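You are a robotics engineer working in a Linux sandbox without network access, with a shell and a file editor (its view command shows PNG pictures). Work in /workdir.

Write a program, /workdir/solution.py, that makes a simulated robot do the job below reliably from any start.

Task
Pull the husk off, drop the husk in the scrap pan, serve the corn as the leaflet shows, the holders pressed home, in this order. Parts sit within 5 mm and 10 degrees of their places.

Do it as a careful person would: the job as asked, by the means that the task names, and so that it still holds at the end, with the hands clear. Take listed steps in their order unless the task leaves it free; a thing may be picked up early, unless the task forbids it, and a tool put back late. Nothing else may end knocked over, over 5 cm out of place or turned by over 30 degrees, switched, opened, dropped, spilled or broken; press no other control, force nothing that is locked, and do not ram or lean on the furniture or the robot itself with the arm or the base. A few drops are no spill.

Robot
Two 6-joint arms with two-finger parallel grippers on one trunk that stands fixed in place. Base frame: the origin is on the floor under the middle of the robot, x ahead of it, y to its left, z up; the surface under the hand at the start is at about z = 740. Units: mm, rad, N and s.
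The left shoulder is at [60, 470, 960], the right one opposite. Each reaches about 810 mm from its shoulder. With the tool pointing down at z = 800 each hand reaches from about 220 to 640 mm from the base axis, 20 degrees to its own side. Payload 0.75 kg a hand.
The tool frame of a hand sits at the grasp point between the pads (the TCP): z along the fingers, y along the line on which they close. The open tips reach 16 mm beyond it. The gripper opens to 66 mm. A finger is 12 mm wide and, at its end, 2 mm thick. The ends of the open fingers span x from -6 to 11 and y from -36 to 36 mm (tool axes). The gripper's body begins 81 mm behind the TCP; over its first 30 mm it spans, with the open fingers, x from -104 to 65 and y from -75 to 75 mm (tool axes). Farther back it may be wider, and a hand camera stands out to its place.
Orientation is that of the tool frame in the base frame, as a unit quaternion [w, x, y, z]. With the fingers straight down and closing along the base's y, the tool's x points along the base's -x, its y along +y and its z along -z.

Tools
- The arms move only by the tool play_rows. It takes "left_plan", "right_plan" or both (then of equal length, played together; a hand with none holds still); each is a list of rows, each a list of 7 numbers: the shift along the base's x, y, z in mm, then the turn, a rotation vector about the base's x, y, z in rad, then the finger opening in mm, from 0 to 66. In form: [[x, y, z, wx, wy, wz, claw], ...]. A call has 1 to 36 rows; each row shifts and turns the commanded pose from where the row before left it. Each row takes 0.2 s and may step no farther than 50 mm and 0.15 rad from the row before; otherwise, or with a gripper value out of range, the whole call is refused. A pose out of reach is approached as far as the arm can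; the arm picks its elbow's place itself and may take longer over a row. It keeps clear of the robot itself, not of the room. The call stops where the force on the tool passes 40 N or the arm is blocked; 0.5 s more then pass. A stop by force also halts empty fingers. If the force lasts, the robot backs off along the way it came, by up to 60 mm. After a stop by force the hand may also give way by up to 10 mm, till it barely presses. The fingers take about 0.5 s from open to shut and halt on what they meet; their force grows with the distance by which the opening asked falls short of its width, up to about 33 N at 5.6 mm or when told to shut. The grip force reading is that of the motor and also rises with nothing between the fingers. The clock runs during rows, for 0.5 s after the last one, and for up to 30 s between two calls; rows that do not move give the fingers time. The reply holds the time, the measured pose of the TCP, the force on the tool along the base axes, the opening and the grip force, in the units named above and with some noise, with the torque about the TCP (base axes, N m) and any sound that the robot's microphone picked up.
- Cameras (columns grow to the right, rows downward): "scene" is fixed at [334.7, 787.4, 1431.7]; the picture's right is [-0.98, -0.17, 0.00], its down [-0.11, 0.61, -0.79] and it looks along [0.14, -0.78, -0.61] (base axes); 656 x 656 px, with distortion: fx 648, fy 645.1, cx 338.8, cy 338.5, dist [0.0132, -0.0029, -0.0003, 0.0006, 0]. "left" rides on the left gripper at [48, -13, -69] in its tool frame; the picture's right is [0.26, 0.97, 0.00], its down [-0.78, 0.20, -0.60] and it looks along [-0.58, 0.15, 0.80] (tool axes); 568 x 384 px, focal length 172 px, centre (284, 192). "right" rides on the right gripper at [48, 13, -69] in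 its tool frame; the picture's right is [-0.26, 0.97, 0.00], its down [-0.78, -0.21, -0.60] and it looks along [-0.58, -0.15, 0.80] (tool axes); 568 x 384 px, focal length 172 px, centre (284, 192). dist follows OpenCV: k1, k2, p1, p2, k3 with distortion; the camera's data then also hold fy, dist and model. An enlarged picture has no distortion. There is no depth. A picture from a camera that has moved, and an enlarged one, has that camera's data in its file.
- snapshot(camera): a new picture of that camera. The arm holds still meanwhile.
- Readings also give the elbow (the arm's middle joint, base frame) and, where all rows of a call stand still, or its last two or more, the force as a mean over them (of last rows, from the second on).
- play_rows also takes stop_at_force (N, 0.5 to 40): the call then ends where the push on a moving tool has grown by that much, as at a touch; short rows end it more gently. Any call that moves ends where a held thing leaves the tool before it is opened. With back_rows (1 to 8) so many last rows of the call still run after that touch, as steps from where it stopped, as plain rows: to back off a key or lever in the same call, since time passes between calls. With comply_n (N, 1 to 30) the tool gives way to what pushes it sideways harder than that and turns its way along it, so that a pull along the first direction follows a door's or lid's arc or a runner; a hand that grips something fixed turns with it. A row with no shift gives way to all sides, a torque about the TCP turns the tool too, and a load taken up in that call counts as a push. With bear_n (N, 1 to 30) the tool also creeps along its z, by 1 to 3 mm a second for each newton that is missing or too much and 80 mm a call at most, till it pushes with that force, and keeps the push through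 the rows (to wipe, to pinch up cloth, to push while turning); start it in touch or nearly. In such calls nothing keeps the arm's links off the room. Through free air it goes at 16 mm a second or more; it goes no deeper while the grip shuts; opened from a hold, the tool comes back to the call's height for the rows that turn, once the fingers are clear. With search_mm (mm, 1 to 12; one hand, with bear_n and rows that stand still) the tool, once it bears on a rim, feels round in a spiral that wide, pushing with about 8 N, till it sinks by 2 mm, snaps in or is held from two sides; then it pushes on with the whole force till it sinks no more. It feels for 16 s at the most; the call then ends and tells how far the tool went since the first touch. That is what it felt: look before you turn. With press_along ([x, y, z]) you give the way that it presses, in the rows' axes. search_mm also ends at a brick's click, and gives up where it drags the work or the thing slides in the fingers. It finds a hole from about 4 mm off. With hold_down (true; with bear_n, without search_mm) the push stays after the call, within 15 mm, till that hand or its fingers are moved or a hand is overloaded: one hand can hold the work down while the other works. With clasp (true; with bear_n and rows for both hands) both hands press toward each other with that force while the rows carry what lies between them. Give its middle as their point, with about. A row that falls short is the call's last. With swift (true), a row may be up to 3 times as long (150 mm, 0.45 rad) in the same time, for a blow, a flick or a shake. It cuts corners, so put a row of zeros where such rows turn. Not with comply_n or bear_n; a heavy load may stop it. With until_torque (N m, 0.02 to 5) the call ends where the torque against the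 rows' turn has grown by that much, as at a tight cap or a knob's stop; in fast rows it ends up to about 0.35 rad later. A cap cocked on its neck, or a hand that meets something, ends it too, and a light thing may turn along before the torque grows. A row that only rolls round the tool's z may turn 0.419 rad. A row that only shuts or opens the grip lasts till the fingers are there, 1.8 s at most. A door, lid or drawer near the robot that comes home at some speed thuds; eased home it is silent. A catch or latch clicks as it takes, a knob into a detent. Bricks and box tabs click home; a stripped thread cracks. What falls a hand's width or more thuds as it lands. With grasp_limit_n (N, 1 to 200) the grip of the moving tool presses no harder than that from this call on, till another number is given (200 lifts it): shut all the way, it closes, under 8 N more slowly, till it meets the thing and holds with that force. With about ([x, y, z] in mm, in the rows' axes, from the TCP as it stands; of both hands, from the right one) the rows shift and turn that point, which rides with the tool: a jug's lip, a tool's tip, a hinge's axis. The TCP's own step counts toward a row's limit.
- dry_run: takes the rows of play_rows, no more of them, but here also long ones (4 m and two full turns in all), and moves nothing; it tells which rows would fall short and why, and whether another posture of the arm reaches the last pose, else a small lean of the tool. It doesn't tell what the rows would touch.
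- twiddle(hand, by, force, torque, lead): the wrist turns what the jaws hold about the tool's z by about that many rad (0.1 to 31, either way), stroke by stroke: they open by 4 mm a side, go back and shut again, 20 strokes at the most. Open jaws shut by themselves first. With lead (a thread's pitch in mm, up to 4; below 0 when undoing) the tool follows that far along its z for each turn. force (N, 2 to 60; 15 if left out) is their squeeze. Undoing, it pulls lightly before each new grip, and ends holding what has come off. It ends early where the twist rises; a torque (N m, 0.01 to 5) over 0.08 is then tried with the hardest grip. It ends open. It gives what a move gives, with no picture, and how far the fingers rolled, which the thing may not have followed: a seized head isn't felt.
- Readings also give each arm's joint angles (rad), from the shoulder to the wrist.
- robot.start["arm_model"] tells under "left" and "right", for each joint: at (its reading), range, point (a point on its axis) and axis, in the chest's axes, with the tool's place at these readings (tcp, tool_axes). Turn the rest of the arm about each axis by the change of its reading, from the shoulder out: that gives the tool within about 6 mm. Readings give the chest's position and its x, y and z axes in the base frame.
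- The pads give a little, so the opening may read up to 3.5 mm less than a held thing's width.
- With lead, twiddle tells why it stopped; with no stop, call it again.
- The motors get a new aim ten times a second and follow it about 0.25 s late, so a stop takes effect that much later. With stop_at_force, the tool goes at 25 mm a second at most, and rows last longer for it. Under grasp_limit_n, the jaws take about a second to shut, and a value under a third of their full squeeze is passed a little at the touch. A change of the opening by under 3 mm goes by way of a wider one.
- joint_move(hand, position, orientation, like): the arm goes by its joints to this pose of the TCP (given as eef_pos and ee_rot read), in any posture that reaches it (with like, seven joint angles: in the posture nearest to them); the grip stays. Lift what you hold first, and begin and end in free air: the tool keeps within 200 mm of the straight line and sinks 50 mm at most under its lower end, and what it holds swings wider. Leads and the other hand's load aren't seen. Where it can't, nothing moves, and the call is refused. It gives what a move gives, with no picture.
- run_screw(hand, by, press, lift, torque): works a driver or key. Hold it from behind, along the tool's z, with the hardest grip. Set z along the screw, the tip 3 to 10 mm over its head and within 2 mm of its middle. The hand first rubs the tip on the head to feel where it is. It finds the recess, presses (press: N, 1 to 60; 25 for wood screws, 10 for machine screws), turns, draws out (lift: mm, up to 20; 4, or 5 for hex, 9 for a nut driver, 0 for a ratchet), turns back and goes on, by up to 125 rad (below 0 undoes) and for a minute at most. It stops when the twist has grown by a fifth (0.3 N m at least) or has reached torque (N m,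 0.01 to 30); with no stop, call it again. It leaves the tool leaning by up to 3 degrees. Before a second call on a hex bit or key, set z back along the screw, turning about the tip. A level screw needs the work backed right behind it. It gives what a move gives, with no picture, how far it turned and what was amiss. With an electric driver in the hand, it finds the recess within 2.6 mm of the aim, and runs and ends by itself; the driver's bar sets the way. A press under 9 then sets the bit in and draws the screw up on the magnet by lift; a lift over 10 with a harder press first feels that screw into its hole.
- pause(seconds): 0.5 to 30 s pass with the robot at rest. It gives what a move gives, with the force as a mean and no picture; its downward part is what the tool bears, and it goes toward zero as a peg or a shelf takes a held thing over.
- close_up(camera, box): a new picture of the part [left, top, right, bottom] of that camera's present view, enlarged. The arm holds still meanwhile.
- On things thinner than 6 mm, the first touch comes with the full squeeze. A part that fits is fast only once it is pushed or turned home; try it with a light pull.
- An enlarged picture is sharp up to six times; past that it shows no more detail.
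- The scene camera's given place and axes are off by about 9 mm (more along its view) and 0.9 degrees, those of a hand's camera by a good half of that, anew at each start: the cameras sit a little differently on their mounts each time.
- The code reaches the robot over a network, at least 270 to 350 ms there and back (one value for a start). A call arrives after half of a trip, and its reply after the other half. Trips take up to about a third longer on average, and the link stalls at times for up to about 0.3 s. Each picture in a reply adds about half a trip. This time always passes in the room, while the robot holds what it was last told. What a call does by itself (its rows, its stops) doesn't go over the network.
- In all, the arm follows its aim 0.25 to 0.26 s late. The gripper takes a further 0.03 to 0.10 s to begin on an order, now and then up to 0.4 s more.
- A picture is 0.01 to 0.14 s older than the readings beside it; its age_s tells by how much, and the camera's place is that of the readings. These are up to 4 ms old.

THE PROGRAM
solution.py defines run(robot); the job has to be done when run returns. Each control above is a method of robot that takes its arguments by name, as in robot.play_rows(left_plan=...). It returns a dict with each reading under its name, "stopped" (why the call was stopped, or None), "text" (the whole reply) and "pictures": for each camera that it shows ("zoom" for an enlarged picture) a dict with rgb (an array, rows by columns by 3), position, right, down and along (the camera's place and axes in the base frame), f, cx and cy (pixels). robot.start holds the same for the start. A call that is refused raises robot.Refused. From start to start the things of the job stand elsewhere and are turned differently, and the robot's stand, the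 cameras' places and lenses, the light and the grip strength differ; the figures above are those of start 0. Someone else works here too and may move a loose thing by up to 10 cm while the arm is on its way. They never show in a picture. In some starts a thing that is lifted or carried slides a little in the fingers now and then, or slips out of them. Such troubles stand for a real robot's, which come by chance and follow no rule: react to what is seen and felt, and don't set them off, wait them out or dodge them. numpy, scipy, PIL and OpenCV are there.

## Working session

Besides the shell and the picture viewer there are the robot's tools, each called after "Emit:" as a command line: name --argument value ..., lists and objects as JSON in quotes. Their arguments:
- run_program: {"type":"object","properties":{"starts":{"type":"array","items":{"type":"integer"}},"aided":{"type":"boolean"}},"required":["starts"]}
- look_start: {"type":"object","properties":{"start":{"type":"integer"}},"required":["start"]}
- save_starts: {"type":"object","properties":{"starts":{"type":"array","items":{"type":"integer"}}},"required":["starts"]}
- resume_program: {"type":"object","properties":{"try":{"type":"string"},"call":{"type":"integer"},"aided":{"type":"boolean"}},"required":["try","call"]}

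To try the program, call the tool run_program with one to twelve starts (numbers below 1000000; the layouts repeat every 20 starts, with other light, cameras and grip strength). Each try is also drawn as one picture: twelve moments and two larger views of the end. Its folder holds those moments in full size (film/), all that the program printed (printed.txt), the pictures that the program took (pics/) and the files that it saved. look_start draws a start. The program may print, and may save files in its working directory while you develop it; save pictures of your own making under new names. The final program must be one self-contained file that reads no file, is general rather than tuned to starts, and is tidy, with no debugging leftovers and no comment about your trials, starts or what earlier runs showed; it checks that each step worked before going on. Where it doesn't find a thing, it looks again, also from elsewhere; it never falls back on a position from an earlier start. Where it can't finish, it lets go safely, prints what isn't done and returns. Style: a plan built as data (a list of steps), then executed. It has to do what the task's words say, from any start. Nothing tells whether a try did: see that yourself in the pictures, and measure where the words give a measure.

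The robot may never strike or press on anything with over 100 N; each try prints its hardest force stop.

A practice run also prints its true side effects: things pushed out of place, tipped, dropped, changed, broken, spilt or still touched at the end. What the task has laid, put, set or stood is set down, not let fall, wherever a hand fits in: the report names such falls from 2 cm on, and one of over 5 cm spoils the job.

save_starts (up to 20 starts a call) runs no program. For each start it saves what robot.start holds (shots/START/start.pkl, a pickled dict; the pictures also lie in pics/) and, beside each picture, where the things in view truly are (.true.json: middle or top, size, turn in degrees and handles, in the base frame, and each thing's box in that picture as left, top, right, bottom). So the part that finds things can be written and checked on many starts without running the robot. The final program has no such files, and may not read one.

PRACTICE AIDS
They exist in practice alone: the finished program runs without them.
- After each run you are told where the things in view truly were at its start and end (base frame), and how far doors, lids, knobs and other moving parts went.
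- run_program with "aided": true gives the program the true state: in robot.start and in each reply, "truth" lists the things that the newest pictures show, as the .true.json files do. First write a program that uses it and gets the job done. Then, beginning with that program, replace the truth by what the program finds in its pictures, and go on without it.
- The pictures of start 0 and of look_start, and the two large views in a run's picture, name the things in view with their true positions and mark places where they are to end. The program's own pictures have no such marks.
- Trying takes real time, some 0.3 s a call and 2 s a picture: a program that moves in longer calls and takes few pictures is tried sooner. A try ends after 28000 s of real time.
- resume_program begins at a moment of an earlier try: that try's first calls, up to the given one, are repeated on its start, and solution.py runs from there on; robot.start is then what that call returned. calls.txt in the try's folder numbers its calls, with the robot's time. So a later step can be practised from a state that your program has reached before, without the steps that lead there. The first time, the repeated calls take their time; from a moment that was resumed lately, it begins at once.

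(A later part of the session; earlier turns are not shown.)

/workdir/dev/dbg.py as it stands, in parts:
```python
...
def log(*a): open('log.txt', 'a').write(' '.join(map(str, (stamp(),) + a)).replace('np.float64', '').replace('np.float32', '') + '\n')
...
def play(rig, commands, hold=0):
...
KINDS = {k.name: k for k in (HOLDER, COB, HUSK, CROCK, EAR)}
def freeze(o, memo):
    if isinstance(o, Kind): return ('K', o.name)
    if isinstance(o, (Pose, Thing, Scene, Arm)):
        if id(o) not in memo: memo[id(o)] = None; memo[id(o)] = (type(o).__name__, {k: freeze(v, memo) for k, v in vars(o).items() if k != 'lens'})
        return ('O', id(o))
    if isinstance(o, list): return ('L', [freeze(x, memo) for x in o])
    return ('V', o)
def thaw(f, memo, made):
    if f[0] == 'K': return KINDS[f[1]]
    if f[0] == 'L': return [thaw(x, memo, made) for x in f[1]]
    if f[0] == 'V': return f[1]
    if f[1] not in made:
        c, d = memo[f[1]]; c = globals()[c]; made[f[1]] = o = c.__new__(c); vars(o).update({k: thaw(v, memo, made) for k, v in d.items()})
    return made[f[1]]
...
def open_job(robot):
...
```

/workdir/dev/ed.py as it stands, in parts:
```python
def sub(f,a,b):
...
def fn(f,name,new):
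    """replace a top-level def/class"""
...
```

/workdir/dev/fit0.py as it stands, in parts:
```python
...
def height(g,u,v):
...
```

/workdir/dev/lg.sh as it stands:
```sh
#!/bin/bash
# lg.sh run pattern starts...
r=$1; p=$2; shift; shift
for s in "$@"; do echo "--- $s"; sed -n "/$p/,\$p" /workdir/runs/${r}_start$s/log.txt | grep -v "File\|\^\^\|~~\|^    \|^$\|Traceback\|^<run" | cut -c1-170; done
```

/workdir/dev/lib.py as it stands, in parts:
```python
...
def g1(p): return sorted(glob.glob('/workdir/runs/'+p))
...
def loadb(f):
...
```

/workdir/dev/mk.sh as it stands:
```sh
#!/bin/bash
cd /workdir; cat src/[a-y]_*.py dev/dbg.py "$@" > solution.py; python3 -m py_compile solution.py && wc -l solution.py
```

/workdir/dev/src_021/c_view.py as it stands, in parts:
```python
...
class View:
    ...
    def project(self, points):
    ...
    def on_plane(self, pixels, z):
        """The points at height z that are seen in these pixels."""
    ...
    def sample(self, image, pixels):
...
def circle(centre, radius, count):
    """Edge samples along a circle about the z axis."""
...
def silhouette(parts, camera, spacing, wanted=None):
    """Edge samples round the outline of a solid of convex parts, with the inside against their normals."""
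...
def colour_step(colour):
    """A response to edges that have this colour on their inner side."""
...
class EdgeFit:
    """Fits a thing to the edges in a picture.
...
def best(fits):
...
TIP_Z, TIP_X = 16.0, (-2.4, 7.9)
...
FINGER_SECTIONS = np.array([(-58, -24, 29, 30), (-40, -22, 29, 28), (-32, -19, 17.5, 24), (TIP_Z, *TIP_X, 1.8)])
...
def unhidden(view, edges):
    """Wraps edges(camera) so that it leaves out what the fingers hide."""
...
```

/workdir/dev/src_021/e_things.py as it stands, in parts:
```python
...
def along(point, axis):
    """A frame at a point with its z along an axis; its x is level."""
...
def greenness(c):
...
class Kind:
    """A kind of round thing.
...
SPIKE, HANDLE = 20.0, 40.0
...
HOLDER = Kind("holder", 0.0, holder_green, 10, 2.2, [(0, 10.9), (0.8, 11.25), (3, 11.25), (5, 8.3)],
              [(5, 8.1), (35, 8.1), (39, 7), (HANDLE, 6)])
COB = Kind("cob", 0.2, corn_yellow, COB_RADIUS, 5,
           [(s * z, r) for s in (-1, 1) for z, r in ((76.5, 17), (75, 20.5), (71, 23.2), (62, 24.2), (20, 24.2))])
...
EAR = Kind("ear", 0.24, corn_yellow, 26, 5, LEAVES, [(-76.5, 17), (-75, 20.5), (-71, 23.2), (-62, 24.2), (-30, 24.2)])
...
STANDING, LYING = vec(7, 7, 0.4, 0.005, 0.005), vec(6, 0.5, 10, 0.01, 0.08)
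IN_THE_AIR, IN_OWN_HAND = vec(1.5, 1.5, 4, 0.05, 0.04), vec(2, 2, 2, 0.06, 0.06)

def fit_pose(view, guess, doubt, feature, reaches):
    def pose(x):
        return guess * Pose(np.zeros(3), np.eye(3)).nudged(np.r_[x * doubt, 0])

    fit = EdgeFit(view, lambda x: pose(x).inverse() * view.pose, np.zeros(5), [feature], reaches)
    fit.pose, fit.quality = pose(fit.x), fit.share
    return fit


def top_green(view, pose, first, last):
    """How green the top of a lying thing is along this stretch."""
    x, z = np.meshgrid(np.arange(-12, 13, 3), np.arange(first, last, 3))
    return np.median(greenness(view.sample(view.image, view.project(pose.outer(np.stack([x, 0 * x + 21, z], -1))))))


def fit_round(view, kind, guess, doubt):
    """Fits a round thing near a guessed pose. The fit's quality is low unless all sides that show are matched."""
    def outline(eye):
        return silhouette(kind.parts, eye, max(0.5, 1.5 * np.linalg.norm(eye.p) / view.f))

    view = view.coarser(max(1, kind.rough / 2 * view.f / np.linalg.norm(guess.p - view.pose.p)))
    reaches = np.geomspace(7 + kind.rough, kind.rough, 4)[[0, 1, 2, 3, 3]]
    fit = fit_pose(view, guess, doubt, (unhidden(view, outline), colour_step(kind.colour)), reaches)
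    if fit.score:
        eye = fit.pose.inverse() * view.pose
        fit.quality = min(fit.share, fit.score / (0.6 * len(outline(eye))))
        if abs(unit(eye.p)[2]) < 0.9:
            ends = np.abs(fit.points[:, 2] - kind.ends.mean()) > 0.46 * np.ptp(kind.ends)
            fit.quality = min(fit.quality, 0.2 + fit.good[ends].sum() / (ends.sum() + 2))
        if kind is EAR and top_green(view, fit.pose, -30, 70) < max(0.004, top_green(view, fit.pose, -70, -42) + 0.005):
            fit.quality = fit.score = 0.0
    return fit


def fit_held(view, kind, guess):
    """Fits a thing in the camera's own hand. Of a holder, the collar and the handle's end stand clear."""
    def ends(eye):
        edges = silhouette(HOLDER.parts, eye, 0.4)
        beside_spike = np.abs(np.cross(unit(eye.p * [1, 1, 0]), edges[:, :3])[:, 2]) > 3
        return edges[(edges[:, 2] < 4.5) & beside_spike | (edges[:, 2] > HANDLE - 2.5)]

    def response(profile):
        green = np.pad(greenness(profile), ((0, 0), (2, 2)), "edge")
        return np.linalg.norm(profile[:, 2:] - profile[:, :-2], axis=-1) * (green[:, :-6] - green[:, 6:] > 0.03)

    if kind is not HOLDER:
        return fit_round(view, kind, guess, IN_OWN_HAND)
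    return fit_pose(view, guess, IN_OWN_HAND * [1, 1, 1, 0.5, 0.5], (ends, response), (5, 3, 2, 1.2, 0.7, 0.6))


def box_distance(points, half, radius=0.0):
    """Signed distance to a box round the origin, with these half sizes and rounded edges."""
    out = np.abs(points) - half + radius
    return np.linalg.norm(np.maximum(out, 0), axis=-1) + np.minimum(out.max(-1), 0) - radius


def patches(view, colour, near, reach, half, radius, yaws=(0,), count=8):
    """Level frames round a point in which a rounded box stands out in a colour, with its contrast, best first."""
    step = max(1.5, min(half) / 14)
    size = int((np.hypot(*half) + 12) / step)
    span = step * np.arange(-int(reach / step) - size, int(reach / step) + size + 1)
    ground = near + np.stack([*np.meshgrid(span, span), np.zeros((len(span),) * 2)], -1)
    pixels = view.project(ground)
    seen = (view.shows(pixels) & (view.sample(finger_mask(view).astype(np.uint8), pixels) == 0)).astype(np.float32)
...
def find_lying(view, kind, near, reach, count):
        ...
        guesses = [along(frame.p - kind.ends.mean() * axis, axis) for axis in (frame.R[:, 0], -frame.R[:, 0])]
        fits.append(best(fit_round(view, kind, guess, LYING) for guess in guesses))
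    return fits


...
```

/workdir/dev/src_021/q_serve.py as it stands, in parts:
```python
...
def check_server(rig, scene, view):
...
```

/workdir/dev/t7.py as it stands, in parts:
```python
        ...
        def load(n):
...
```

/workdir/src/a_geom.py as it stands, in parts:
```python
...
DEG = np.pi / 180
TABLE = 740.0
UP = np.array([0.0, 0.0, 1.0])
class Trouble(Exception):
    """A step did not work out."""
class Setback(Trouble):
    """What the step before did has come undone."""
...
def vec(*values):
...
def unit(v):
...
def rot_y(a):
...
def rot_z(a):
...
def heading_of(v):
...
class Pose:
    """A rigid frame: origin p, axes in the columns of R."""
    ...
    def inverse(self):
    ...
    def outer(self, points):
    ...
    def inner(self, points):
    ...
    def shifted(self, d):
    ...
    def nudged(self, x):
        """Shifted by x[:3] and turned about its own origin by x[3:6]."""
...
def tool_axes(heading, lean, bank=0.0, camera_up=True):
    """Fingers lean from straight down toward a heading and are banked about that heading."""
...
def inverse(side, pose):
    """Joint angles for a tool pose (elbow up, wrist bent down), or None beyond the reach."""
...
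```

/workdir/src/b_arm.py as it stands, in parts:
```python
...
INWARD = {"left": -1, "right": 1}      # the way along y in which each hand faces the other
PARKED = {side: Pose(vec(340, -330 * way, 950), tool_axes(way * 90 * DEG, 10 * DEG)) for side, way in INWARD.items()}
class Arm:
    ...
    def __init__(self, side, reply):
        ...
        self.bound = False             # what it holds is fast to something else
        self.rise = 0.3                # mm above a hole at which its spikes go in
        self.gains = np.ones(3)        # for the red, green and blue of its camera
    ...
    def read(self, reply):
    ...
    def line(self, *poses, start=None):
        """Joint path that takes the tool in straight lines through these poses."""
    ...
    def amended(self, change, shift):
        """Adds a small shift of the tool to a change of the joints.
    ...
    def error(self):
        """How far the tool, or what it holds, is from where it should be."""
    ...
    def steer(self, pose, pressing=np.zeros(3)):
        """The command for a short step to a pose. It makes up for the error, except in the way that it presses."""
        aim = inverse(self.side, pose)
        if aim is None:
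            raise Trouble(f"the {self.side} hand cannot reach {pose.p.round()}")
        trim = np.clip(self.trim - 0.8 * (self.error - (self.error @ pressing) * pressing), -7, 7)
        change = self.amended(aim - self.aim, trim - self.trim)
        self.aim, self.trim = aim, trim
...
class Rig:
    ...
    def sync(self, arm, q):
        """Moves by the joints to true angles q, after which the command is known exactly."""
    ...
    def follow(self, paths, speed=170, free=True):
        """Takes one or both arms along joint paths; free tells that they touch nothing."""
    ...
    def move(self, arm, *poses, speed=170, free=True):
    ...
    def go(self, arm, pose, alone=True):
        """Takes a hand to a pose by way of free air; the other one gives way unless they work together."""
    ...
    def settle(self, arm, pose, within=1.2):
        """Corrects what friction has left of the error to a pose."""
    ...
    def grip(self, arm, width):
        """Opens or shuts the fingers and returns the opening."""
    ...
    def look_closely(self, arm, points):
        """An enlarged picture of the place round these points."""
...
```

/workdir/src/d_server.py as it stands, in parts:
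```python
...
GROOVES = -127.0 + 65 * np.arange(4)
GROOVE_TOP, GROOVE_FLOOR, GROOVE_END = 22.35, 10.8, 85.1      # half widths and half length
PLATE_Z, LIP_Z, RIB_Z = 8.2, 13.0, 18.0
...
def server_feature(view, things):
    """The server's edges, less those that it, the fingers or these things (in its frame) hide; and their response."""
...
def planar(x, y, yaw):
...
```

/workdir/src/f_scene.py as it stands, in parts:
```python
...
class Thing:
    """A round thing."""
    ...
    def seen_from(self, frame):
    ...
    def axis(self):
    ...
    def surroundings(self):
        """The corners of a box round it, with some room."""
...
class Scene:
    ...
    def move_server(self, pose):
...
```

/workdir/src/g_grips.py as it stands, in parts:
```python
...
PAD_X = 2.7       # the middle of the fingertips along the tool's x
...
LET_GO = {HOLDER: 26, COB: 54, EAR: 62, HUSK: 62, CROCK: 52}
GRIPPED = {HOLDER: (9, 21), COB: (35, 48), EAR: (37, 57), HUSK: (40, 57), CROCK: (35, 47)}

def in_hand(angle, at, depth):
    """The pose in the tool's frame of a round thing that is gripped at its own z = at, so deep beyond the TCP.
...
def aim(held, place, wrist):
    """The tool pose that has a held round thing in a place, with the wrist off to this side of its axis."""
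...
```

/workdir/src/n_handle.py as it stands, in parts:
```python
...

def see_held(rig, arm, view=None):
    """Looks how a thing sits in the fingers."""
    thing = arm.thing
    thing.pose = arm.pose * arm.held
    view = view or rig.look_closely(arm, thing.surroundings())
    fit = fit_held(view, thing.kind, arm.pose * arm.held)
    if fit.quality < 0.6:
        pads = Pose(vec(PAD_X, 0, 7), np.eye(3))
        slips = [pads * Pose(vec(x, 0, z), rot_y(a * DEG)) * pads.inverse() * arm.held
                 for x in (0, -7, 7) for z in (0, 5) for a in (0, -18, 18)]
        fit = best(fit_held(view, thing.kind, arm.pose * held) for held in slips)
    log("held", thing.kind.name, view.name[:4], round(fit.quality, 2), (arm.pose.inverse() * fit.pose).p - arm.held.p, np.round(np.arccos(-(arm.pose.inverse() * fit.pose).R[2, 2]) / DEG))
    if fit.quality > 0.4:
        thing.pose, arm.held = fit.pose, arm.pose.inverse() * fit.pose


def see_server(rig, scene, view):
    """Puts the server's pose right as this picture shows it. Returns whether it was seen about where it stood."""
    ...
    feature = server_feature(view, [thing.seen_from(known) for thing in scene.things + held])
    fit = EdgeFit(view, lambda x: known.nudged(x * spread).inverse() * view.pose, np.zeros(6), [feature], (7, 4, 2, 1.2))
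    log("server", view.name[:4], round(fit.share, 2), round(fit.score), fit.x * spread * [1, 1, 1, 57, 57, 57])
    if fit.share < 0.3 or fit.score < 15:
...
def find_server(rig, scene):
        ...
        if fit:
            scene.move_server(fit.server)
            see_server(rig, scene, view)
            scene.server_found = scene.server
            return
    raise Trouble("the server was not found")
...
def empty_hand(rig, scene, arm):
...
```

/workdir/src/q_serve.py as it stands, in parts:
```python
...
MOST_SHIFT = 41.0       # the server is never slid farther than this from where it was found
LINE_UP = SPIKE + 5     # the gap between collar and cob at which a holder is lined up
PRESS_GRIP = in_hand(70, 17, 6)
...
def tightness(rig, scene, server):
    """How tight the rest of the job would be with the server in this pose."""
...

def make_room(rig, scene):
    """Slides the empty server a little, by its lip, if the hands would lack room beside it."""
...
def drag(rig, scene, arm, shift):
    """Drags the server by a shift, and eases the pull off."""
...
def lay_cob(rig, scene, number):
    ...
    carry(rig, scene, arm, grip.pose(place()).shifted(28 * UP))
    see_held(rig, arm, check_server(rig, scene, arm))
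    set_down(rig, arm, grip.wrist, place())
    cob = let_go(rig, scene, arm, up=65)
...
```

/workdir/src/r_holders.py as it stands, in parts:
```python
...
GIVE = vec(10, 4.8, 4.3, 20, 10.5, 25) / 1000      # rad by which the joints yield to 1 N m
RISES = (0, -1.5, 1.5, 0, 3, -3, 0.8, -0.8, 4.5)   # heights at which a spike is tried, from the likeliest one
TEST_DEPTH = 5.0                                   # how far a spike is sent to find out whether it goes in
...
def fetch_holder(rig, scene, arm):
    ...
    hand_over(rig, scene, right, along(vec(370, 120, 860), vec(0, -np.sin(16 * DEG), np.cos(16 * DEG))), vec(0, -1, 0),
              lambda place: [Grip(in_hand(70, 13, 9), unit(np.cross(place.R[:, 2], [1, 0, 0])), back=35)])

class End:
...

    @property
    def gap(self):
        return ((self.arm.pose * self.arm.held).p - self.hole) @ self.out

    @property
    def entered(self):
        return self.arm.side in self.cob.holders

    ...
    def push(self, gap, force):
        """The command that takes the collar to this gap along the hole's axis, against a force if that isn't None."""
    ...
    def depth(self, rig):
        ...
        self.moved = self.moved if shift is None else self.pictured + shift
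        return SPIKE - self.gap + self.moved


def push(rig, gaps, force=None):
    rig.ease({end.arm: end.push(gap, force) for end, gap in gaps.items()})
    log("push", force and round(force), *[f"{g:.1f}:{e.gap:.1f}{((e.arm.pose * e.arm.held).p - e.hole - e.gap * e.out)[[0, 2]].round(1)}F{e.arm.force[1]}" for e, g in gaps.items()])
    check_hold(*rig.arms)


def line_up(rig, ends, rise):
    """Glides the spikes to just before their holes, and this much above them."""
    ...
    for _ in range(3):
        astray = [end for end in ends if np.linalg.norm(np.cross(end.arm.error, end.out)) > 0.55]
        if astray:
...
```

```bash
cd /workdir && dev/lg.sh 024 "make room" 58 | head -14; cd dev; cat > t54.py <<'EOF'
exec(open('lib.py').read())
for f in g1(sys.argv[1]+'/v*.pkl'):
    d=pickle.load(open(f,'rb')); T=[t for t in d['truth'] or [] if t['name']=='corn server']
    if T and d['server']: print(os.path.basename(f)[:-4],d['call'],T[0]['centre'][:2],T[0]['yaw']+90,'known',d['server'][0][:2].round(),round(heading_of(d['server'][1][:,0])/DEG,1))
EOF
python3 t54.py 024_start58 | sed -n '6,16p'; python3 t54.py 024_start51 | sed -n '5,60p' | awk 'NR<14 || NR>22'
cat > t55.py <<'EOF'
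exec(open('t30.py').read().rsplit('if __name__',1)[0])
place=along(vec(370, 120, 860), vec(0, -np.sin(16 * DEG), np.cos(16 * DEG)))
from scipy.spatial import cKDTree
def dense(w):
    P=[]
    for z in np.arange(-40,16.1,.5):
        b,f,t=(np.interp(z,FINGER_SECTIONS[:,0],FINGER_SECTIONS[:,k]) for k in (1,2,3))
        P+=[(x,s*(w/2+u),z) for x in np.linspace(b,f,25) for u in (0,) for s in (-1,1)]
    return np.array(P)
R=aim(in_hand(-37,37,8),place,vec(0,-1,0)).outer(dense(15))
for at in (13,14.5,16,18):
    Lp=aim(in_hand(70,at,9),place,unit(np.cross(place.R[:,2],[1,0,0]))).outer(dense(15))
    q=place.inner(Lp); near=np.abs(q[:,1])<9
    print(at,cKDTree(R).query(Lp)[0].min().round(1),'lowest z of finger over the collar',q[near,2].min().round(1))
EOF
python3 t55.py
```

```text
--- 58
[166s #76] ===== make room round the server
[166s #76] slide [-0. 40.  0.] 4827 5
[173s #78] server v022 0.81 202 [-1.7 -0.5 -0.   0.  -0.1  0. ]
[186s #86] drag [ 8.1 24.   0. ] [  7.6 -12.4  -5.8]
[188s #87] drag [ 7.5 16.   0. ] [  4.9 -11.3  -3.9]
[189s #88] drag [5.1 7.1 0. ] [  3.9 -10.2  -4.8]
[190s #89] drag [0.7 0.  0. ] [ 0.7 -7.8 -4.1]
[195s #93] server v023 0.81 214 [-1.5 -0.4 -0.4  0.1 -0.1 -1.8]
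[195s #93] slid [-2.3 39.6  0. ] -1.7342337561589114
[195s #93] ===== lay cob 1 in its groove
[201s #95] see cob v024 [(0.9)] [ 0.3 -2.1  0. ]
[210s #100] shut left cob 44.1 [ 1.3 -0.7 -0.3]
[213s #102] server v025 0.27 34 [ 1.5 -0.7 -0.8  0.   0.   0. ]
v018_right_look_into_pan 58 [454.0, -13.0] -3.0 known [454. -11.] -2.4
v019_right_see 61 [454.0, -13.0] -3.0 known [454. -11.] -2.4
v020_right_drop_husk 70 [454.0, -13.0] -3.0 known [454. -11.] -2.4
v021_right_look_into_pan 76 [454.0, -13.0] -3.0 known [454. -11.] -2.4
v022_left_check_server 78 [454.0, -13.0] -3.0 known [454. -11.] -2.4
v023_left_check_server 93 [455.0, 26.0] -4.0 known [455.  29.] -2.4
v024_left_see 95 [455.0, 26.0] -4.0 known [454.  29.] -4.1
v025_left_check_server 102 [455.0, 26.0] -4.0 known [454.  29.] -4.1
v026_left_find_server 104 [455.0, 26.0] -4.0 known [454.  29.] -4.1
v027_right_find_server 107 [455.0, 26.0] -4.0 known [454.  29.] -4.1
v028_left_check_server 110 [455.0, 26.0] -4.0 known [455.  28.] -4.1
v017_right_see 47 [448.0, -32.0] 2.0 known [446. -36.] 0.2
v018_right_look_into_pan 56 [448.0, -32.0] 2.0 known [446. -36.] 0.2
v019_right_see 59 [448.0, -32.0] 2.0 known [446. -36.] 0.2
v020_right_drop_husk 68 [448.0, -32.0] 2.0 known [446. -36.] 0.2
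v021_right_look_into_pan 74 [448.0, -32.0] 2.0 known [446. -36.] 0.2
v022_left_check_server 76 [448.0, -32.0] 2.0 known [446. -36.] 0.2
v023_left_check_server 87 [430.0, 5.0] 0.0 known [432.  -1.] 0.1
v024_left_check_server 89 [430.0, 5.0] 0.0 known [430.  -3.] -1.0
v025_left_check_server 105 [433.0, 2.0] -1.0 known [433.  -5.] -0.9
v026_left_check_server 107 [433.0, 2.0] -1.0 known [431.  -4.] -2.1
v027_left_check_server 117 [469.0, 58.0] -1.0 known [431.  -4.] -2.1
v028_right_find_server 120 [469.0, 58.0] -1.0 known [431.  -4.] -2.1
v029_left_check_server 123 [469.0, 58.0] -1.0 known [471.  56.] -2.3
v039_left_see_hole 172 [469.0, 58.0] -1.0 known [471.  58.] -2.4
v040_right_see_hole 173 [469.0, 58.0] -1.0 known [471.  58.] -2.4
v041_left_line_up 181 [469.0, 58.0] -1.0 known [471.  58.] -2.4
v042_right_line_up 182 [469.0, 58.0] -1.0 known [471.  58.] -2.4
v043_left_depth 186 [469.0, 58.0] -1.0 known [471.  58.] -2.4
v044_right_depth 187 [469.0, 58.0] -1.0 known [471.  58.] -2.4
v045_left_see_hole 192 [469.0, 58.0] -1.0 known [471.  58.] -2.4
v046_left_line_up 198 [469.0, 58.0] -1.0 known [471.  58.] -2.4
v047_left_depth 202 [469.0, 58.0] -1.0 known [471.  58.] -2.4
v048_left_check_server 218 [469.0, 58.0] -1.0 known [471.  58.] -2.4
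v049_left_find_server 220 [469.0, 58.0] -1.0 known [471.  58.] -2.4
v050_left_check_server 222 [469.0, 58.0] -1.0 known [469.  55.] -2.4
v051_left_see 223 [469.0, 58.0] -1.0 known [470.  53.] -2.4
v052_left_holders_home 224 [469.0, 58.0] -1.0 known [470.  53.] -2.4
v053_left_holders_home 225 [469.0, 58.0] -1.0 known [470.  53.] -2.4
13 3.3 lowest z of finger over the collar 5.7
14.5 2.2 lowest z of finger over the collar 7.2
16 1.0 lowest z of finger over the collar 8.7
18 0.0 lowest z of finger over the collar 10.7
```

```bash
cd /workdir/dev && cat > t56.py <<'EOF'
exec(open('lib.py').read())
def sfit(w,y0,reaches=(7,4,2,1.2),x0=0):
    known=w.server; spread=vec(5,5,1.5,.004,.004,.02)
    th=[Thing(KINDS[k],Pose(p,R)).seen_from(known) for k,p,R,_ in w.d['things']]+[Thing(KINDS[d['kind']],a.pose*a.held).seen_from(known) for a,d in zip(w.arms.values(),w.d['arms'].values()) if a.held]
    k2=known.shifted(y0*known.R[:,1]+x0*known.R[:,0])
    fit=EdgeFit(w,lambda x: k2.nudged(x*spread).inverse()*w.pose,np.zeros(6),[server_feature(w,th)],reaches)
    if not fit.score: fit.y=0; fit.ac=(0,0); return fit
    seen, middle = k2.nudged(fit.x * spread), fit.points[fit.good].mean(0)
    under, yaw = w.on_plane(w.project(seen.outer(middle)), TABLE + middle[2]), heading_of(seen.R[:, 0])
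    fit.server=planar(*(under - rot_z(yaw) @ middle)[:2], yaw)
    fit.y=known.inner(fit.server.p)[1]; across=np.abs(fit.points[:,1])>GROOVE_END-1; fit.ac=(fit.good[across].sum(),across.sum())
    return fit
if __name__=='__main__':
  for f in g1('02[14]*/v*_check_server.png'):
    w=loadb(f); T=[t for t in w.truth or [] if t['name']=='corn server']
    fs=[sfit(w,0)]+[sfit(w,y,(4,2.5,1.8,1.2)) for y in (0,-6,6)]
    print(f[14:-17],'truth y %5.1f'%(w.server.inner(T[0]['centre'])[1] if T else 99),' | '.join('%5.1f %3.0f %2d/%2d'%(x.y,x.score,*x.ac) for x in fs))
EOF
python3 t56.py
```

```text
024_start47/v022_left truth y   1.4  -1.1  62  2/ 2 |  -0.1  14  5/ 5 |  -6.0  11  0/ 0 |   4.0  15  4/10
024_start47/v023_left truth y   2.5   0.4 145 47/73 |   0.4 145 46/73 |  -5.6 115  8/67 |   5.7 122 30/80
024_start47/v060_left truth y   1.8  -0.6 199 70/96 |  -0.5 198 72/96 |  -4.7 168 27/98 |   5.2 165 43/98
024_start51/v022_left truth y   4.3  -3.2 215 106/123 |  -1.1 156 29/124 |  -5.0 167 53/122 |   3.6 175 58/125
024_start51/v023_left truth y   5.9  -1.8 228 97/123 |  -1.8 228 96/123 |  -7.6 152 26/118 |   5.5 191 52/124
024_start51/v024_left truth y   7.8   1.4 176 57/71 |   1.5  98 44/72 |  -4.8  64 18/69 |   6.5  49 13/75
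024_start51/v025_left truth y   7.2   0.8 186 61/79 |   0.8 186 58/79 |  -5.8 149 17/78 |   7.4 155 26/79
024_start51/v026_left truth y   6.4   0.4 174 64/72 |   0.4 173 60/72 |  -6.2 135 18/69 |   7.2 148 33/76
024_start51/v027_left truth y  63.2  -1.4  55  0/82 |   1.5  20  0/82 |  -5.1  21  0/81 |   5.7  22  0/83
024_start51/v029_left truth y   2.2   2.4 165 39/80 |  -1.0  45 17/81 |  -4.0  83 65/81 |   4.1  64 32/83
024_start51/v031_left truth y  -0.2  -0.8  91  7/16 |  -1.9  30  9/17 |  -7.2  30  7/13 |   5.1  24  3/24
024_start51/v032_left truth y   0.6   0.3 173 28/81 |   0.4 172 28/81 |  -5.1 203 51/77 |   4.5 147  8/84
024_start51/v048_left truth y   0.2   0.4 250 17/52 |   0.9 254 22/53 |  -5.1 299 39/50 |   7.6 232 11/58
024_start51/v050_left truth y   3.3  -2.1 296 39/50 |  -2.1 298 39/50 |  -6.4 254 13/50 |   3.9 251 27/56
024_start58/v022_left truth y  -2.0  -0.6 202 97/108 |  -0.5 202 99/108 |  -7.1 153 37/109 |   6.1 166 48/107
024_start58/v023_left truth y  -3.0  -0.3 214 89/112 |  -0.3 215 90/112 |  -7.0 170 35/92 |   6.5 180 49/111
024_start58/v025_left truth y  -2.6  -0.3  34 14/22 |  -0.3  34 14/22 |  -6.8  27  5/15 |   5.1  31 13/33
024_start58/v028_left truth y  -1.5   0.8  97 14/22 |   0.5  36 15/22 |  -6.2  26  5/16 |   5.7  32 14/34
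024_start58/v029_left truth y  -2.3   0.4 193 49/81 |   0.4 193 49/81 |  -5.9 159 11/76 |   6.1 167 37/86
024_start58/v042_left truth y  -2.7  -0.5 329 49/62 |  -0.5 329 49/62 |  -5.0 282 15/62 |   5.2 277 27/61
```

```bash
cd /workdir && python3 - <<'EOF'
exec(open('/workdir/dev/ed.py').read())
# ear direction only when searching
sub('e_things.py','''        if kind is EAR and top_green(view, fit.pose, -30, 70) < max(0.004, top_green(view, fit.pose, -70, -42) + 0.005):
            fit.quality = fit.score = 0.0
''','')
fn('e_things.py','top_green','''
def husk_at_tip(view, pose):
    """Whether the top of a lying ear is green toward its tip, and greener than at its bare end."""
    def green(first, last):
        x, z = np.meshgrid(np.arange(-12, 13, 3), np.arange(first, last, 3))
        top = pose.outer(np.stack([x, np.full(x.shape, 21), z], -1))
        return np.median(greenness(view.sample(view.image, view.project(top))))

    return green(-30, 70) > max(0.004, green(-70, -42) + 0.005)
''')
sub('e_things.py','''        fits.append(best(fit_round(view, kind, guess, LYING) for guess in guesses))
    return fits
''','''        both = [fit_round(view, kind, guess, LYING) for guess in guesses]
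        fits.append(best(fit for fit in both if kind is not EAR or husk_at_tip(view, fit.pose)))
    return [fit for fit in fits if fit]
''')
sub('e_things.py','def fit_pose(view, guess, doubt, feature, reaches):','def fit_pose(view, guess, doubt, features, reaches):')
sub('e_things.py','np.zeros(5), [feature], reaches)','np.zeros(5), features, reaches)')
sub('e_things.py','(unhidden(view, outline), colour_step(kind.colour)), reaches)','[(unhidden(view, outline), colour_step(kind.colour))], reaches)')
fn('e_things.py','fit_held','''
def fit_held(view, kind, guess):
    """Fits a thing in the camera's own hand.

    Of a holder, the collar and the handle's end stand clear, and the curve of the collar's rim tells its tilt."""
    def ends(eye):
        edges = silhouette(HOLDER.parts, eye, 0.4)
        beside_spike = np.abs(np.cross(unit(eye.p * [1, 1, 0]), edges[:, :3])[:, 2]) > 3
        return edges[(edges[:, 2] < 4.5) & beside_spike | (edges[:, 2] > HANDLE - 2.5)]

    def rim(eye):
        return COLLAR_RIM[COLLAR_RIM[:, :2] @ unit(eye.p[:2]) > 4]

    def sides(profile):
        green = np.pad(greenness(profile), ((0, 0), (2, 2)), "edge")
        return green[:, :-6], green[:, 6:], profile[:, 2:] - profile[:, :-2]

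    def green_ends(profile):
        inner, outer, step = sides(profile)
        return np.linalg.norm(step, axis=-1) * (inner - outer > 0.03)

    def green_brightens(profile):
        inner, outer, step = sides(profile)
        return step[..., 1] * (np.minimum(inner, outer) > 0.03)

    if kind is not HOLDER:
        return fit_round(view, kind, guess, IN_OWN_HAND)
    return fit_pose(view, guess, IN_OWN_HAND, [(ends, green_ends), (rim, green_brightens)], (5, 3, 2, 1.2, 0.7, 0.6))
''')
sub('e_things.py','''COB = Kind(''','''COLLAR_RIM = circle(vec(0, 0, 3), HOLDER.radius, 120)
COB = Kind(''')
fn('n_handle.py','see_held','''
def see_held(rig, arm, view=None):
    """Looks how a thing sits in the fingers, in which it may have turned or slid."""
    thing, pads = arm.thing, Pose(vec(PAD_X, 0, 7), np.eye(3))
    thing.pose = arm.pose * arm.held
    view = view or rig.look_closely(arm, thing.surroundings())
    for slides in ([(0, 0)], itertools.product((0, -7, 7), (0, 5))):
        slips = [pads * Pose(vec(x, 0, z), rot_y(a * DEG)) * pads.inverse() for x, z in slides
                 for a in (0, -10, 10, -20, 20)]
        fit = best(fit_held(view, thing.kind, arm.pose * slip * arm.held) for slip in slips)
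        if fit.quality > 0.62:
            break
    log("held", thing.kind.name, view.name[:4], round(fit.quality, 2), (arm.pose.inverse() * fit.pose).p - arm.held.p, np.round(np.arccos(-(arm.pose.inverse() * fit.pose).R[2, 2]) / DEG))
    if fit.quality > 0.35:
        thing.pose, arm.held = fit.pose, arm.pose.inverse() * fit.pose
''')
sub('n_handle.py','''    fit = EdgeFit(view, lambda x: known.nudged(x * spread).inverse() * view.pose, np.zeros(6), [feature], (7, 4, 2, 1.2))
''','''
    def fitted(x, shift, reaches):
        return EdgeFit(view, lambda x: known.nudged(x * spread).inverse() * view.pose,
                       x + np.r_[shift, 0, 0, 0] / spread, [feature], reaches)

    # Its edges lie so close together that a fit can settle on the next one.
    rough = best(fitted(0, mm * known.R[:, 0], (7, 4, 2)) for mm in (0, -7, 7))
    scores = {mm: fitted(rough.x, mm * known.R[:, 1], (2.5, 1.6, 1.2)) for mm in (0, -5.5, 5.5)}
    fit = scores[max(scores, key=lambda mm: scores[mm].score - abs(mm))]
''')
sub('n_handle.py','scores = {mm','fits = {mm'); sub('n_handle.py','fit = scores[max(scores, key=lambda mm: scores[mm].score - abs(mm))]','fit = fits[max(fits, key=lambda mm: fits[mm].score - abs(mm))]')
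sub('n_handle.py','''            scene.move_server(fit.server)
            see_server(rig, scene, view)
            scene.server_found = scene.server
''','''            home = scene.server.inverse() * scene.server_found
            scene.move_server(fit.server)
            see_server(rig, scene, view)
            scene.server_found = scene.server * home
''')
sub('g_grips.py','HOLDER: (9, 21)','HOLDER: (9, 18)')
sub('r_holders.py','in_hand(70, 13, 9)','in_hand(70, 14.5, 9)')
s=open('dev/dbg.py').read()
s=s.replace("    return ('V', o)\n","    if isinstance(o, dict): return ('D', {k: freeze(x, memo) for k, x in o.items()})\n    return ('V', o)\n").replace("    if f[0] == 'V': return f[1]\n","    if f[0] == 'V': return f[1]\n    if f[0] == 'D': return {k: thaw(x, memo, made) for k, x in f[1].items()}\n")
open('dev/dbg.py','w').write(s)
EOF
cat > dev/x10.py <<'EOF'
def run(robot):
    rig, scene, _ = open_job(robot)
    for arm in rig.arms: rig.sync(arm, inverse(arm.side, PARKED[arm.side]))
    def pose(arm, x, gap):
        out = vec(0, -INWARD[arm.side], 0)
        return aim(PRESS_GRIP, along(vec(x, 20, 860) + (75 + gap) * out, out), UP)
    def steer(arm, P, gain, relax):
        aim_ = inverse(arm.side, P); e = arm.error
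        trim = np.clip(arm.trim - gain * e, -7, 7)
        change = arm.amended(aim_ - arm.aim, trim - arm.trim)
        arm.aim, arm.trim = aim_, trim
        return arm.step(change)
    res = {}
    for rep in range(4):
        x = (335, 400, 465, 520)[rep]
        for name, gain, wig in (('A.8', .8, 0), ('B.5', .5, 0), ('C.8w12', .8, 12), ('D.8w20', .8, 20), ('E.5w12', .5, 12), ('F.3', .3, 0)):
            rig.follow({a: a.line(pose(a, x, 29).shifted(32 * UP)) for a in rig.arms}, 150)
            rig.follow({a: a.line(pose(a, x, 27)) for a in rig.arms}, 50)
            E = []
            for gap in (25.2, 23.7, 22.6, 21.8, 20.8, 19.8, 18.5):
                cmds = {}
                for a in rig.arms:
                    c0 = a.command; c = steer(a, pose(a, x, gap), gain, 0); w = a.way * vec(0, 0, 0, 1, 1, 0) * wig / 1000
                    cmds[a] = [c0 + (c - c0) * .3 - w, c0 + (c - c0) * .7 - w * .5, c0 + (c - c0) * .9 - w * .15, c] if wig else [c0 + (c - c0) * t for t in (.5, .9, 1)]
                rig.play(cmds)
                E.append([a.error[[0, 2]] for a in rig.arms])
            E = np.array(E); res.setdefault(name, []).append(E)
            log(name, x, 'Lx', E[:, 0, 0], 'Lz', E[:, 0, 1], 'Rx', E[:, 1, 0], 'Rz', E[:, 1, 1])
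    for k, v in res.items():
        v = np.array(v); n = np.linalg.norm(v[:, 3:], axis=-1)
        print(k, 'rms x %.2f z %.2f  >1.2: %.2f max %.1f' % (np.sqrt((v[:, 3:, :, 0] ** 2).mean()), np.sqrt((v[:, 3:, :, 1] ** 2).mean()), (n > 1.2).mean(), n.max()))
EOF
dev/mk.sh dev/x10.py
```

```text
2439 solution.py
```

Emit:
run_program --starts '[51,47,58]' --aided true

```text
start 51: the program ran to its end; ended at 342 s after 218 calls; force stops 0; side effects: none; picture: runs/025_start51/film.png
truly, at the start (base frame, mm): husk middle [340.0, 366.0, 778.0], turned -100.0 degrees; scrap pan inside top [530.0, -290.0, 744.0], turned 90.0 degrees; corn server middle [448.0, -32.0, 749.0], turned -88.0 degrees; trimmed cob middle [329.0, 300.0, 778.0], turned 82.0 degrees; trimmed cob middle [406.0, 297.0, 774.0], turned -105.0 degrees; trimmed cob middle [482.0, 284.0, 774.0], turned -105.0 degrees; trimmed cob middle [559.0, 272.0, 774.0], turned -105.0 degrees; butter crock middle [374.0, -389.0, 770.0], turned -87.0 degrees; corn holder middle [341.0, -187.0, 786.0], turned -87.0 degrees; corn holder middle [343.0, -233.0, 786.0], turned -87.0 degrees; corn holder middle [345.0, -279.0, 786.0], turned -87.0 degrees; corn holder middle [347.0, -325.0, 786.0], turned -87.0 degrees; corn holder middle [389.0, -185.0, 786.0], turned -87.0 degrees; corn holder middle [391.0, -231.0, 786.0], turned -87.0 degrees; corn holder middle [393.0, -277.0, 786.0], turned -87.0 degrees; corn holder middle [395.0, -323.0, 786.0], turned -87.0 degrees
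truly, at the end (base frame, mm): husk middle [340.0, 366.0, 778.0], turned -100.0 degrees; scrap pan inside top [530.0, -290.0, 744.0], turned 90.0 degrees; corn server middle [448.0, -32.0, 749.0], turned -88.0 degrees; trimmed cob middle [329.0, 300.0, 778.0], turned 82.0 degrees; trimmed cob middle [406.0, 297.0, 774.0], turned -105.0 degrees; trimmed cob middle [482.0, 284.0, 774.0], turned -105.0 degrees; trimmed cob middle [559.0, 272.0, 774.0], turned -105.0 degrees; butter crock middle [374.0, -389.0, 770.0], turned -87.0 degrees; corn holder middle [341.0, -187.0, 786.0], turned -87.0 degrees; corn holder middle [343.0, -233.0, 786.0], turned -87.0 degrees; corn holder middle [345.0, -279.0, 786.0], turned -87.0 degrees; corn holder middle [347.0, -325.0, 786.0], turned -87.0 degrees; corn holder middle [389.0, -185.0, 786.0], turned -87.0 degrees; corn holder middle [391.0, -231.0, 786.0], turned -87.0 degrees; corn holder middle [393.0, -277.0, 786.0], turned -87.0 degrees; corn holder middle [395.0, -323.0, 786.0], turned -87.0 degrees
A.8 rms x 0.52 z 0.42  >1.2: 0.09 max 1.3
B.5 rms x 0.53 z 0.49  >1.2: 0.09 max 2.1
C.8w12 rms x 0.57 z 0.38  >1.2: 0.06 max 1.4
D.8w20 rms x 0.60 z 0.42  >1.2: 0.06 max 1.5
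E.5w12 rms x 0.49 z 0.42  >1.2: 0.03 max 1.5
F.3 rms x 0.36 z 0.45  >1.2: 0.00 max 1.2

start 47: the program ran to its end; ended at 351 s after 218 calls; force stops 0; side effects: none; picture: runs/025_start47/film.png
truly, at the start (base frame, mm): husk middle [330.0, 315.0, 778.0], turned -91.0 degrees; scrap pan inside top [528.0, -280.0, 744.0], turned 89.0 degrees; corn server middle [451.0, 12.0, 749.0], turned -75.0 degrees; trimmed cob middle [330.0, 248.0, 778.0], turned 91.0 degrees; trimmed cob middle [407.0, 257.0, 774.0], turned -95.0 degrees; trimmed cob middle [484.0, 257.0, 774.0], turned -95.0 degrees; trimmed cob middle [561.0, 257.0, 774.0], turned -96.0 degrees; butter crock middle [353.0, -391.0, 770.0], turned -94.0 degrees; corn holder middle [344.0, -187.0, 786.0], turned -94.0 degrees; corn holder middle [341.0, -233.0, 786.0], turned -94.0 degrees; corn holder middle [337.0, -279.0, 786.0], turned -94.0 degrees; corn holder middle [334.0, -325.0, 786.0], turned -94.0 degrees; corn holder middle [392.0, -191.0, 786.0], turned -94.0 degrees; corn holder middle [389.0, -237.0, 786.0], turned -94.0 degrees; corn holder middle [385.0, -282.0, 786.0], turned -94.0 degrees; corn holder middle [382.0, -328.0, 786.0], turned -94.0 degrees
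truly, at the end (base frame, mm): husk middle [330.0, 315.0, 778.0], turned -91.0 degrees; scrap pan inside top [528.0, -280.0, 744.0], turned 89.0 degrees; corn server middle [451.0, 12.0, 749.0], turned -75.0 degrees; trimmed cob middle [330.0, 248.0, 778.0], turned 91.0 degrees; trimmed cob middle [407.0, 257.0, 774.0], turned -95.0 degrees; trimmed cob middle [484.0, 257.0, 774.0], turned -95.0 degrees; trimmed cob middle [561.0, 257.0, 774.0], turned -96.0 degrees; butter crock middle [353.0, -391.0, 770.0], turned -94.0 degrees; corn holder middle [344.0, -187.0, 786.0], turned -94.0 degrees; corn holder middle [341.0, -233.0, 786.0], turned -94.0 degrees; corn holder middle [337.0, -279.0, 786.0], turned -94.0 degrees; corn holder middle [334.0, -325.0, 786.0], turned -94.0 degrees; corn holder middle [392.0, -191.0, 786.0], turned -94.0 degrees; corn holder middle [389.0, -237.0, 786.0], turned -94.0 degrees; corn holder middle [385.0, -282.0, 786.0], turned -94.0 degrees; corn holder middle [382.0, -328.0, 786.0], turned -94.0 degrees
A.8 rms x 0.53 z 0.52  >1.2: 0.09 max 1.7
B.5 rms x 0.67 z 0.66  >1.2: 0.12 max 2.9
C.8w12 rms x 0.72 z 0.62  >1.2: 0.19 max 2.3
D.8w20 rms x 0.81 z 0.53  >1.2: 0.22 max 2.6
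E.5w12 rms x 0.70 z 0.58  >1.2: 0.19 max 2.1
F.3 rms x 0.48 z 0.35  >1.2: 0.03 max 1.3

start 58: the program ran to its end; ended at 359 s after 218 calls; force stops 0; side effects: none; picture: runs/025_start58/film.png
truly, at the start (base frame, mm): husk middle [330.0, 315.0, 778.0], turned -91.0 degrees; scrap pan inside top [514.0, -273.0, 744.0], turned 91.0 degrees; corn server middle [454.0, -13.0, 749.0], turned -93.0 degrees; trimmed cob middle [330.0, 248.0, 778.0], turned 91.0 degrees; trimmed cob middle [407.0, 257.0, 774.0], turned -95.0 degrees; trimmed cob middle [484.0, 257.0, 774.0], turned -95.0 degrees; trimmed cob middle [561.0, 257.0, 774.0], turned -96.0 degrees; butter crock middle [360.0, -371.0, 770.0], turned -91.0 degrees; corn holder middle [340.0, -167.0, 786.0], turned -91.0 degrees; corn holder middle [339.0, -213.0, 786.0], turned -91.0 degrees; corn holder middle [338.0, -259.0, 786.0], turned -91.0 degrees; corn holder middle [337.0, -305.0, 786.0], turned -91.0 degrees; corn holder middle [388.0, -169.0, 786.0], turned -91.0 degrees; corn holder middle [387.0, -215.0, 786.0], turned -91.0 degrees; corn holder middle [386.0, -260.0, 786.0], turned -91.0 degrees; corn holder middle [385.0, -306.0, 786.0], turned -91.0 degrees
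truly, at the end (base frame, mm): husk middle [330.0, 315.0, 778.0], turned -91.0 degrees; scrap pan inside top [514.0, -273.0, 744.0], turned 91.0 degrees; corn server middle [454.0, -13.0, 749.0], turned -93.0 degrees; trimmed cob middle [330.0, 248.0, 778.0], turned 91.0 degrees; trimmed cob middle [407.0, 257.0, 774.0], turned -95.0 degrees; trimmed cob middle [484.0, 257.0, 774.0], turned -95.0 degrees; trimmed cob middle [561.0, 257.0, 774.0], turned -96.0 degrees; butter crock middle [360.0, -371.0, 770.0], turned -91.0 degrees; corn holder middle [340.0, -167.0, 786.0], turned -91.0 degrees; corn holder middle [339.0, -213.0, 786.0], turned -91.0 degrees; corn holder middle [338.0, -259.0, 786.0], turned -91.0 degrees; corn holder middle [337.0, -305.0, 786.0], turned -91.0 degrees; corn holder middle [388.0, -169.0, 786.0], turned -91.0 degrees; corn holder middle [387.0, -215.0, 786.0], turned -91.0 degrees; corn holder middle [386.0, -260.0, 786.0], turned -91.0 degrees; corn holder middle [385.0, -306.0, 786.0], turned -91.0 degrees
A.8 rms x 0.67 z 0.57  >1.2: 0.16 max 2.0
B.5 rms x 0.57 z 0.37  >1.2: 0.09 max 2.1
C.8w12 rms x 0.87 z 0.84  >1.2: 0.41 max 2.6
D.8w20 rms x 0.71 z 0.42  >1.2: 0.09 max 1.9
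E.5w12 rms x 0.51 z 0.55  >1.2: 0.09 max 1.9
F.3 rms x 0.51 z 0.50  >1.2: 0.09 max 1.3
```

```bash
cd /workdir && python3 - <<'EOF'
exec(open('/workdir/dev/ed.py').read())
sub('b_arm.py','''        """The command for a short step to a pose. It makes up for the error, except in the way that it presses."""
''','''        """The command for a short step to a pose. It makes up for the error, except in the way that it presses.

        A small error is made up for only in part, since the joints stick and then slip."""
''')
sub('b_arm.py','''        trim = np.clip(self.trim - 0.8 * (self.error - (self.error @ pressing) * pressing), -7, 7)
''','''        error = self.error - (self.error @ pressing) * pressing
        trim = np.clip(self.trim - 0.8 * error + 0.5 * np.clip(error, -1.2, 1.2), -7, 7)
''')
sub('b_arm.py','self.rise = 0.3 ','self.rise = 0.6 ')
sub('r_holders.py','RISES = (0, -1.5, 1.5, 0, 3, -3, 0.8, -0.8, 4.5)   # heights','RISES = (0, 1.5, -1.5, 0, 3, -3, 0.8, -0.8, 4.5)   # heights')
sub('r_holders.py','''    @property
    def entered(self):''','''    @property
    def aside(self):
        """How far the collar is off the hole's axis."""
        return (self.arm.pose * self.arm.held).p - self.hole - self.gap * self.out

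    @property
    def entered(self):''')
sub('r_holders.py','''        return SPIKE - self.gap + self.moved
''','''        return SPIKE - self.gap + self.moved

    def note_entry(self):
        """From now on the hand keeps to where the spike has gone in, and bears the cob rather than leans on it."""
        self.cob.holders[self.arm.side] = self.arm.thing
        self.arm.thing.placed = self.arm.bound = True
        self.arm.rise += 0.6 * (self.lift[2] - self.arm.rise)
        self.lift = (self.lift + self.aside) / 2 + 0.7 * UP
''')
sub('r_holders.py','{((e.arm.pose * e.arm.held).p - e.hole - e.gap * e.out)[[0, 2]].round(1)}','{e.aside[[0, 2]].round(1)}')
sub('r_holders.py','end.out)) > 0.55]','end.out)) > 0.7]')
fn('r_holders.py','enter','''
def try_spikes(rig, ends):
    """Sends spikes that are lined up against their holes, and a little farther if it isn't clear that they go in."""
    for depth, force in ((0, 0), (2, 1), (TEST_DEPTH, 2)):
        push(rig, {end: end.moved + SPIKE - depth for end in ends}, force)
    depths = {end: end.depth(rig) for end in ends}
    log("depth", [(end.arm.side, round(d, 1)) for end, d in depths.items()])
    unsure = [end for end in ends if 1.2 < depths[end] < 3.3]
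    if unsure:
        push(rig, {end: end.pictured + SPIKE - TEST_DEPTH - 2.5 * (end in unsure) for end in ends}, 3)
        depths = {end: end.depth(rig) for end in ends}
        log("depth", [(end.arm.side, round(d, 1)) for end, d in depths.items()])
    for end in ends:
        if depths[end] >= 3.3:
            end.note_entry()


def enter(rig, ends):
    """Gets both spikes into their holes; a spike that misses is tried at another height."""
    for rise in RISES:
        outside = [end for end in ends if not end.entered]
        if not outside:
            return
        line_up(rig, outside, rise)
        try_spikes(rig, outside)
        missed = [end for end in ends if not end.entered]
        if len(missed) == 1 and len(outside) == 2:
            # The spike that is in goes deeper and backs the cob; the other one stops the cob where it lay.
            for shift, force in ((3, 4), (TEST_DEPTH, 4), (TEST_DEPTH, 0)):
                push(rig, {end: SPIKE - TEST_DEPTH + (-shift if end.entered else shift) for end in ends}, force)
        for end in missed:
            end.moved = end.gap - SPIKE + (TEST_DEPTH / 2 if len(outside) == 1 else 0)
        if missed:
            rig.follow({end.arm: end.arm.line(end.pose(end.moved + LINE_UP + 2)) for end in missed}, 25, free=False)
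    if not all(end.entered for end in ends):
        raise Trouble("a spike does not go into its hole")
''')
fn('q_serve.py','make_room','''
def roomier_place(rig, scene):
    """Where to slide the empty server so that the hands have room beside it; None if it may stay."""
    home = scene.server_found
    shifts = sorted((vec(x, y, 0) for x in (0, -12, -24) for y in range(0, 45, 5)), key=np.linalg.norm)
    goal = min((home.shifted(home.R @ shift) for shift in shifts if np.linalg.norm(shift) < MOST_SHIFT),
               key=lambda pose: tightness(rig, scene, pose) + 0.5 * np.linalg.norm(pose.p - home.p))
    gain = tightness(rig, scene, scene.server) - tightness(rig, scene, goal)
    log("slide", home.inner(scene.server.p), home.inner(goal.p), round(gain), round(tightness(rig, scene, goal)))
    return goal if gain > 40 and np.linalg.norm(goal.p - scene.server.p) > 7 else None


def make_room(rig, scene):
    """Slides the empty server a little, by its lip, if the hands would lack room beside it."""
    arm = rig.left
    for _ in range(4):
        goal = roomier_place(rig, scene)
        if goal is None:
            return
        empty_hand(rig, scene, arm)
        lips = np.array([(x, 88.4, 0) for x in GROOVES])
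        lip = lips[np.abs(unit(lips) @ scene.server.inner(goal.p)).argmax()] + (PLATE_Z + 0.5) * UP
        shift = goal.p - scene.server.p

        def on_lip():
            R = tool_axes(heading_of(scene.server.R[:, 0]) + np.pi, 0)
            return Pose(scene.server.outer(lip) - R @ vec(PAD_X, 0, TIP_Z), R)

        arm.claw = 26
        rig.go(arm, on_lip().shifted(60 * UP))
        check_server(rig, scene, arm)
        if np.linalg.norm(goal.p - scene.server.p - shift) > 12:
            continue
        rig.move(arm, on_lip().shifted(12 * UP), speed=60)
        rig.settle(arm, on_lip().shifted(12 * UP))
        rig.move(arm, on_lip().shifted(-2 * UP), speed=30, free=False)
        if 3 < rig.grip(arm, 0) < 11:
            drag(rig, scene, arm, goal.p - scene.server.p)
        rig.grip(arm, 26)
        rig.move(arm, arm.pose.shifted(70 * UP), speed=90, free=False)
        check_server(rig, scene, arm)
''')
sub('q_serve.py','''    see_held(rig, arm, check_server(rig, scene, arm))
''','''    expected = scene.server
    see_held(rig, arm, check_server(rig, scene, arm))
    if not number and np.linalg.norm(scene.server.p - expected.p) > 15 and roomier_place(rig, scene):
        raise Setback("the server has been moved to where the hands lack room")
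''')
EOF
dev/mk.sh dev/r1.py
```

```text
2461 solution.py
```

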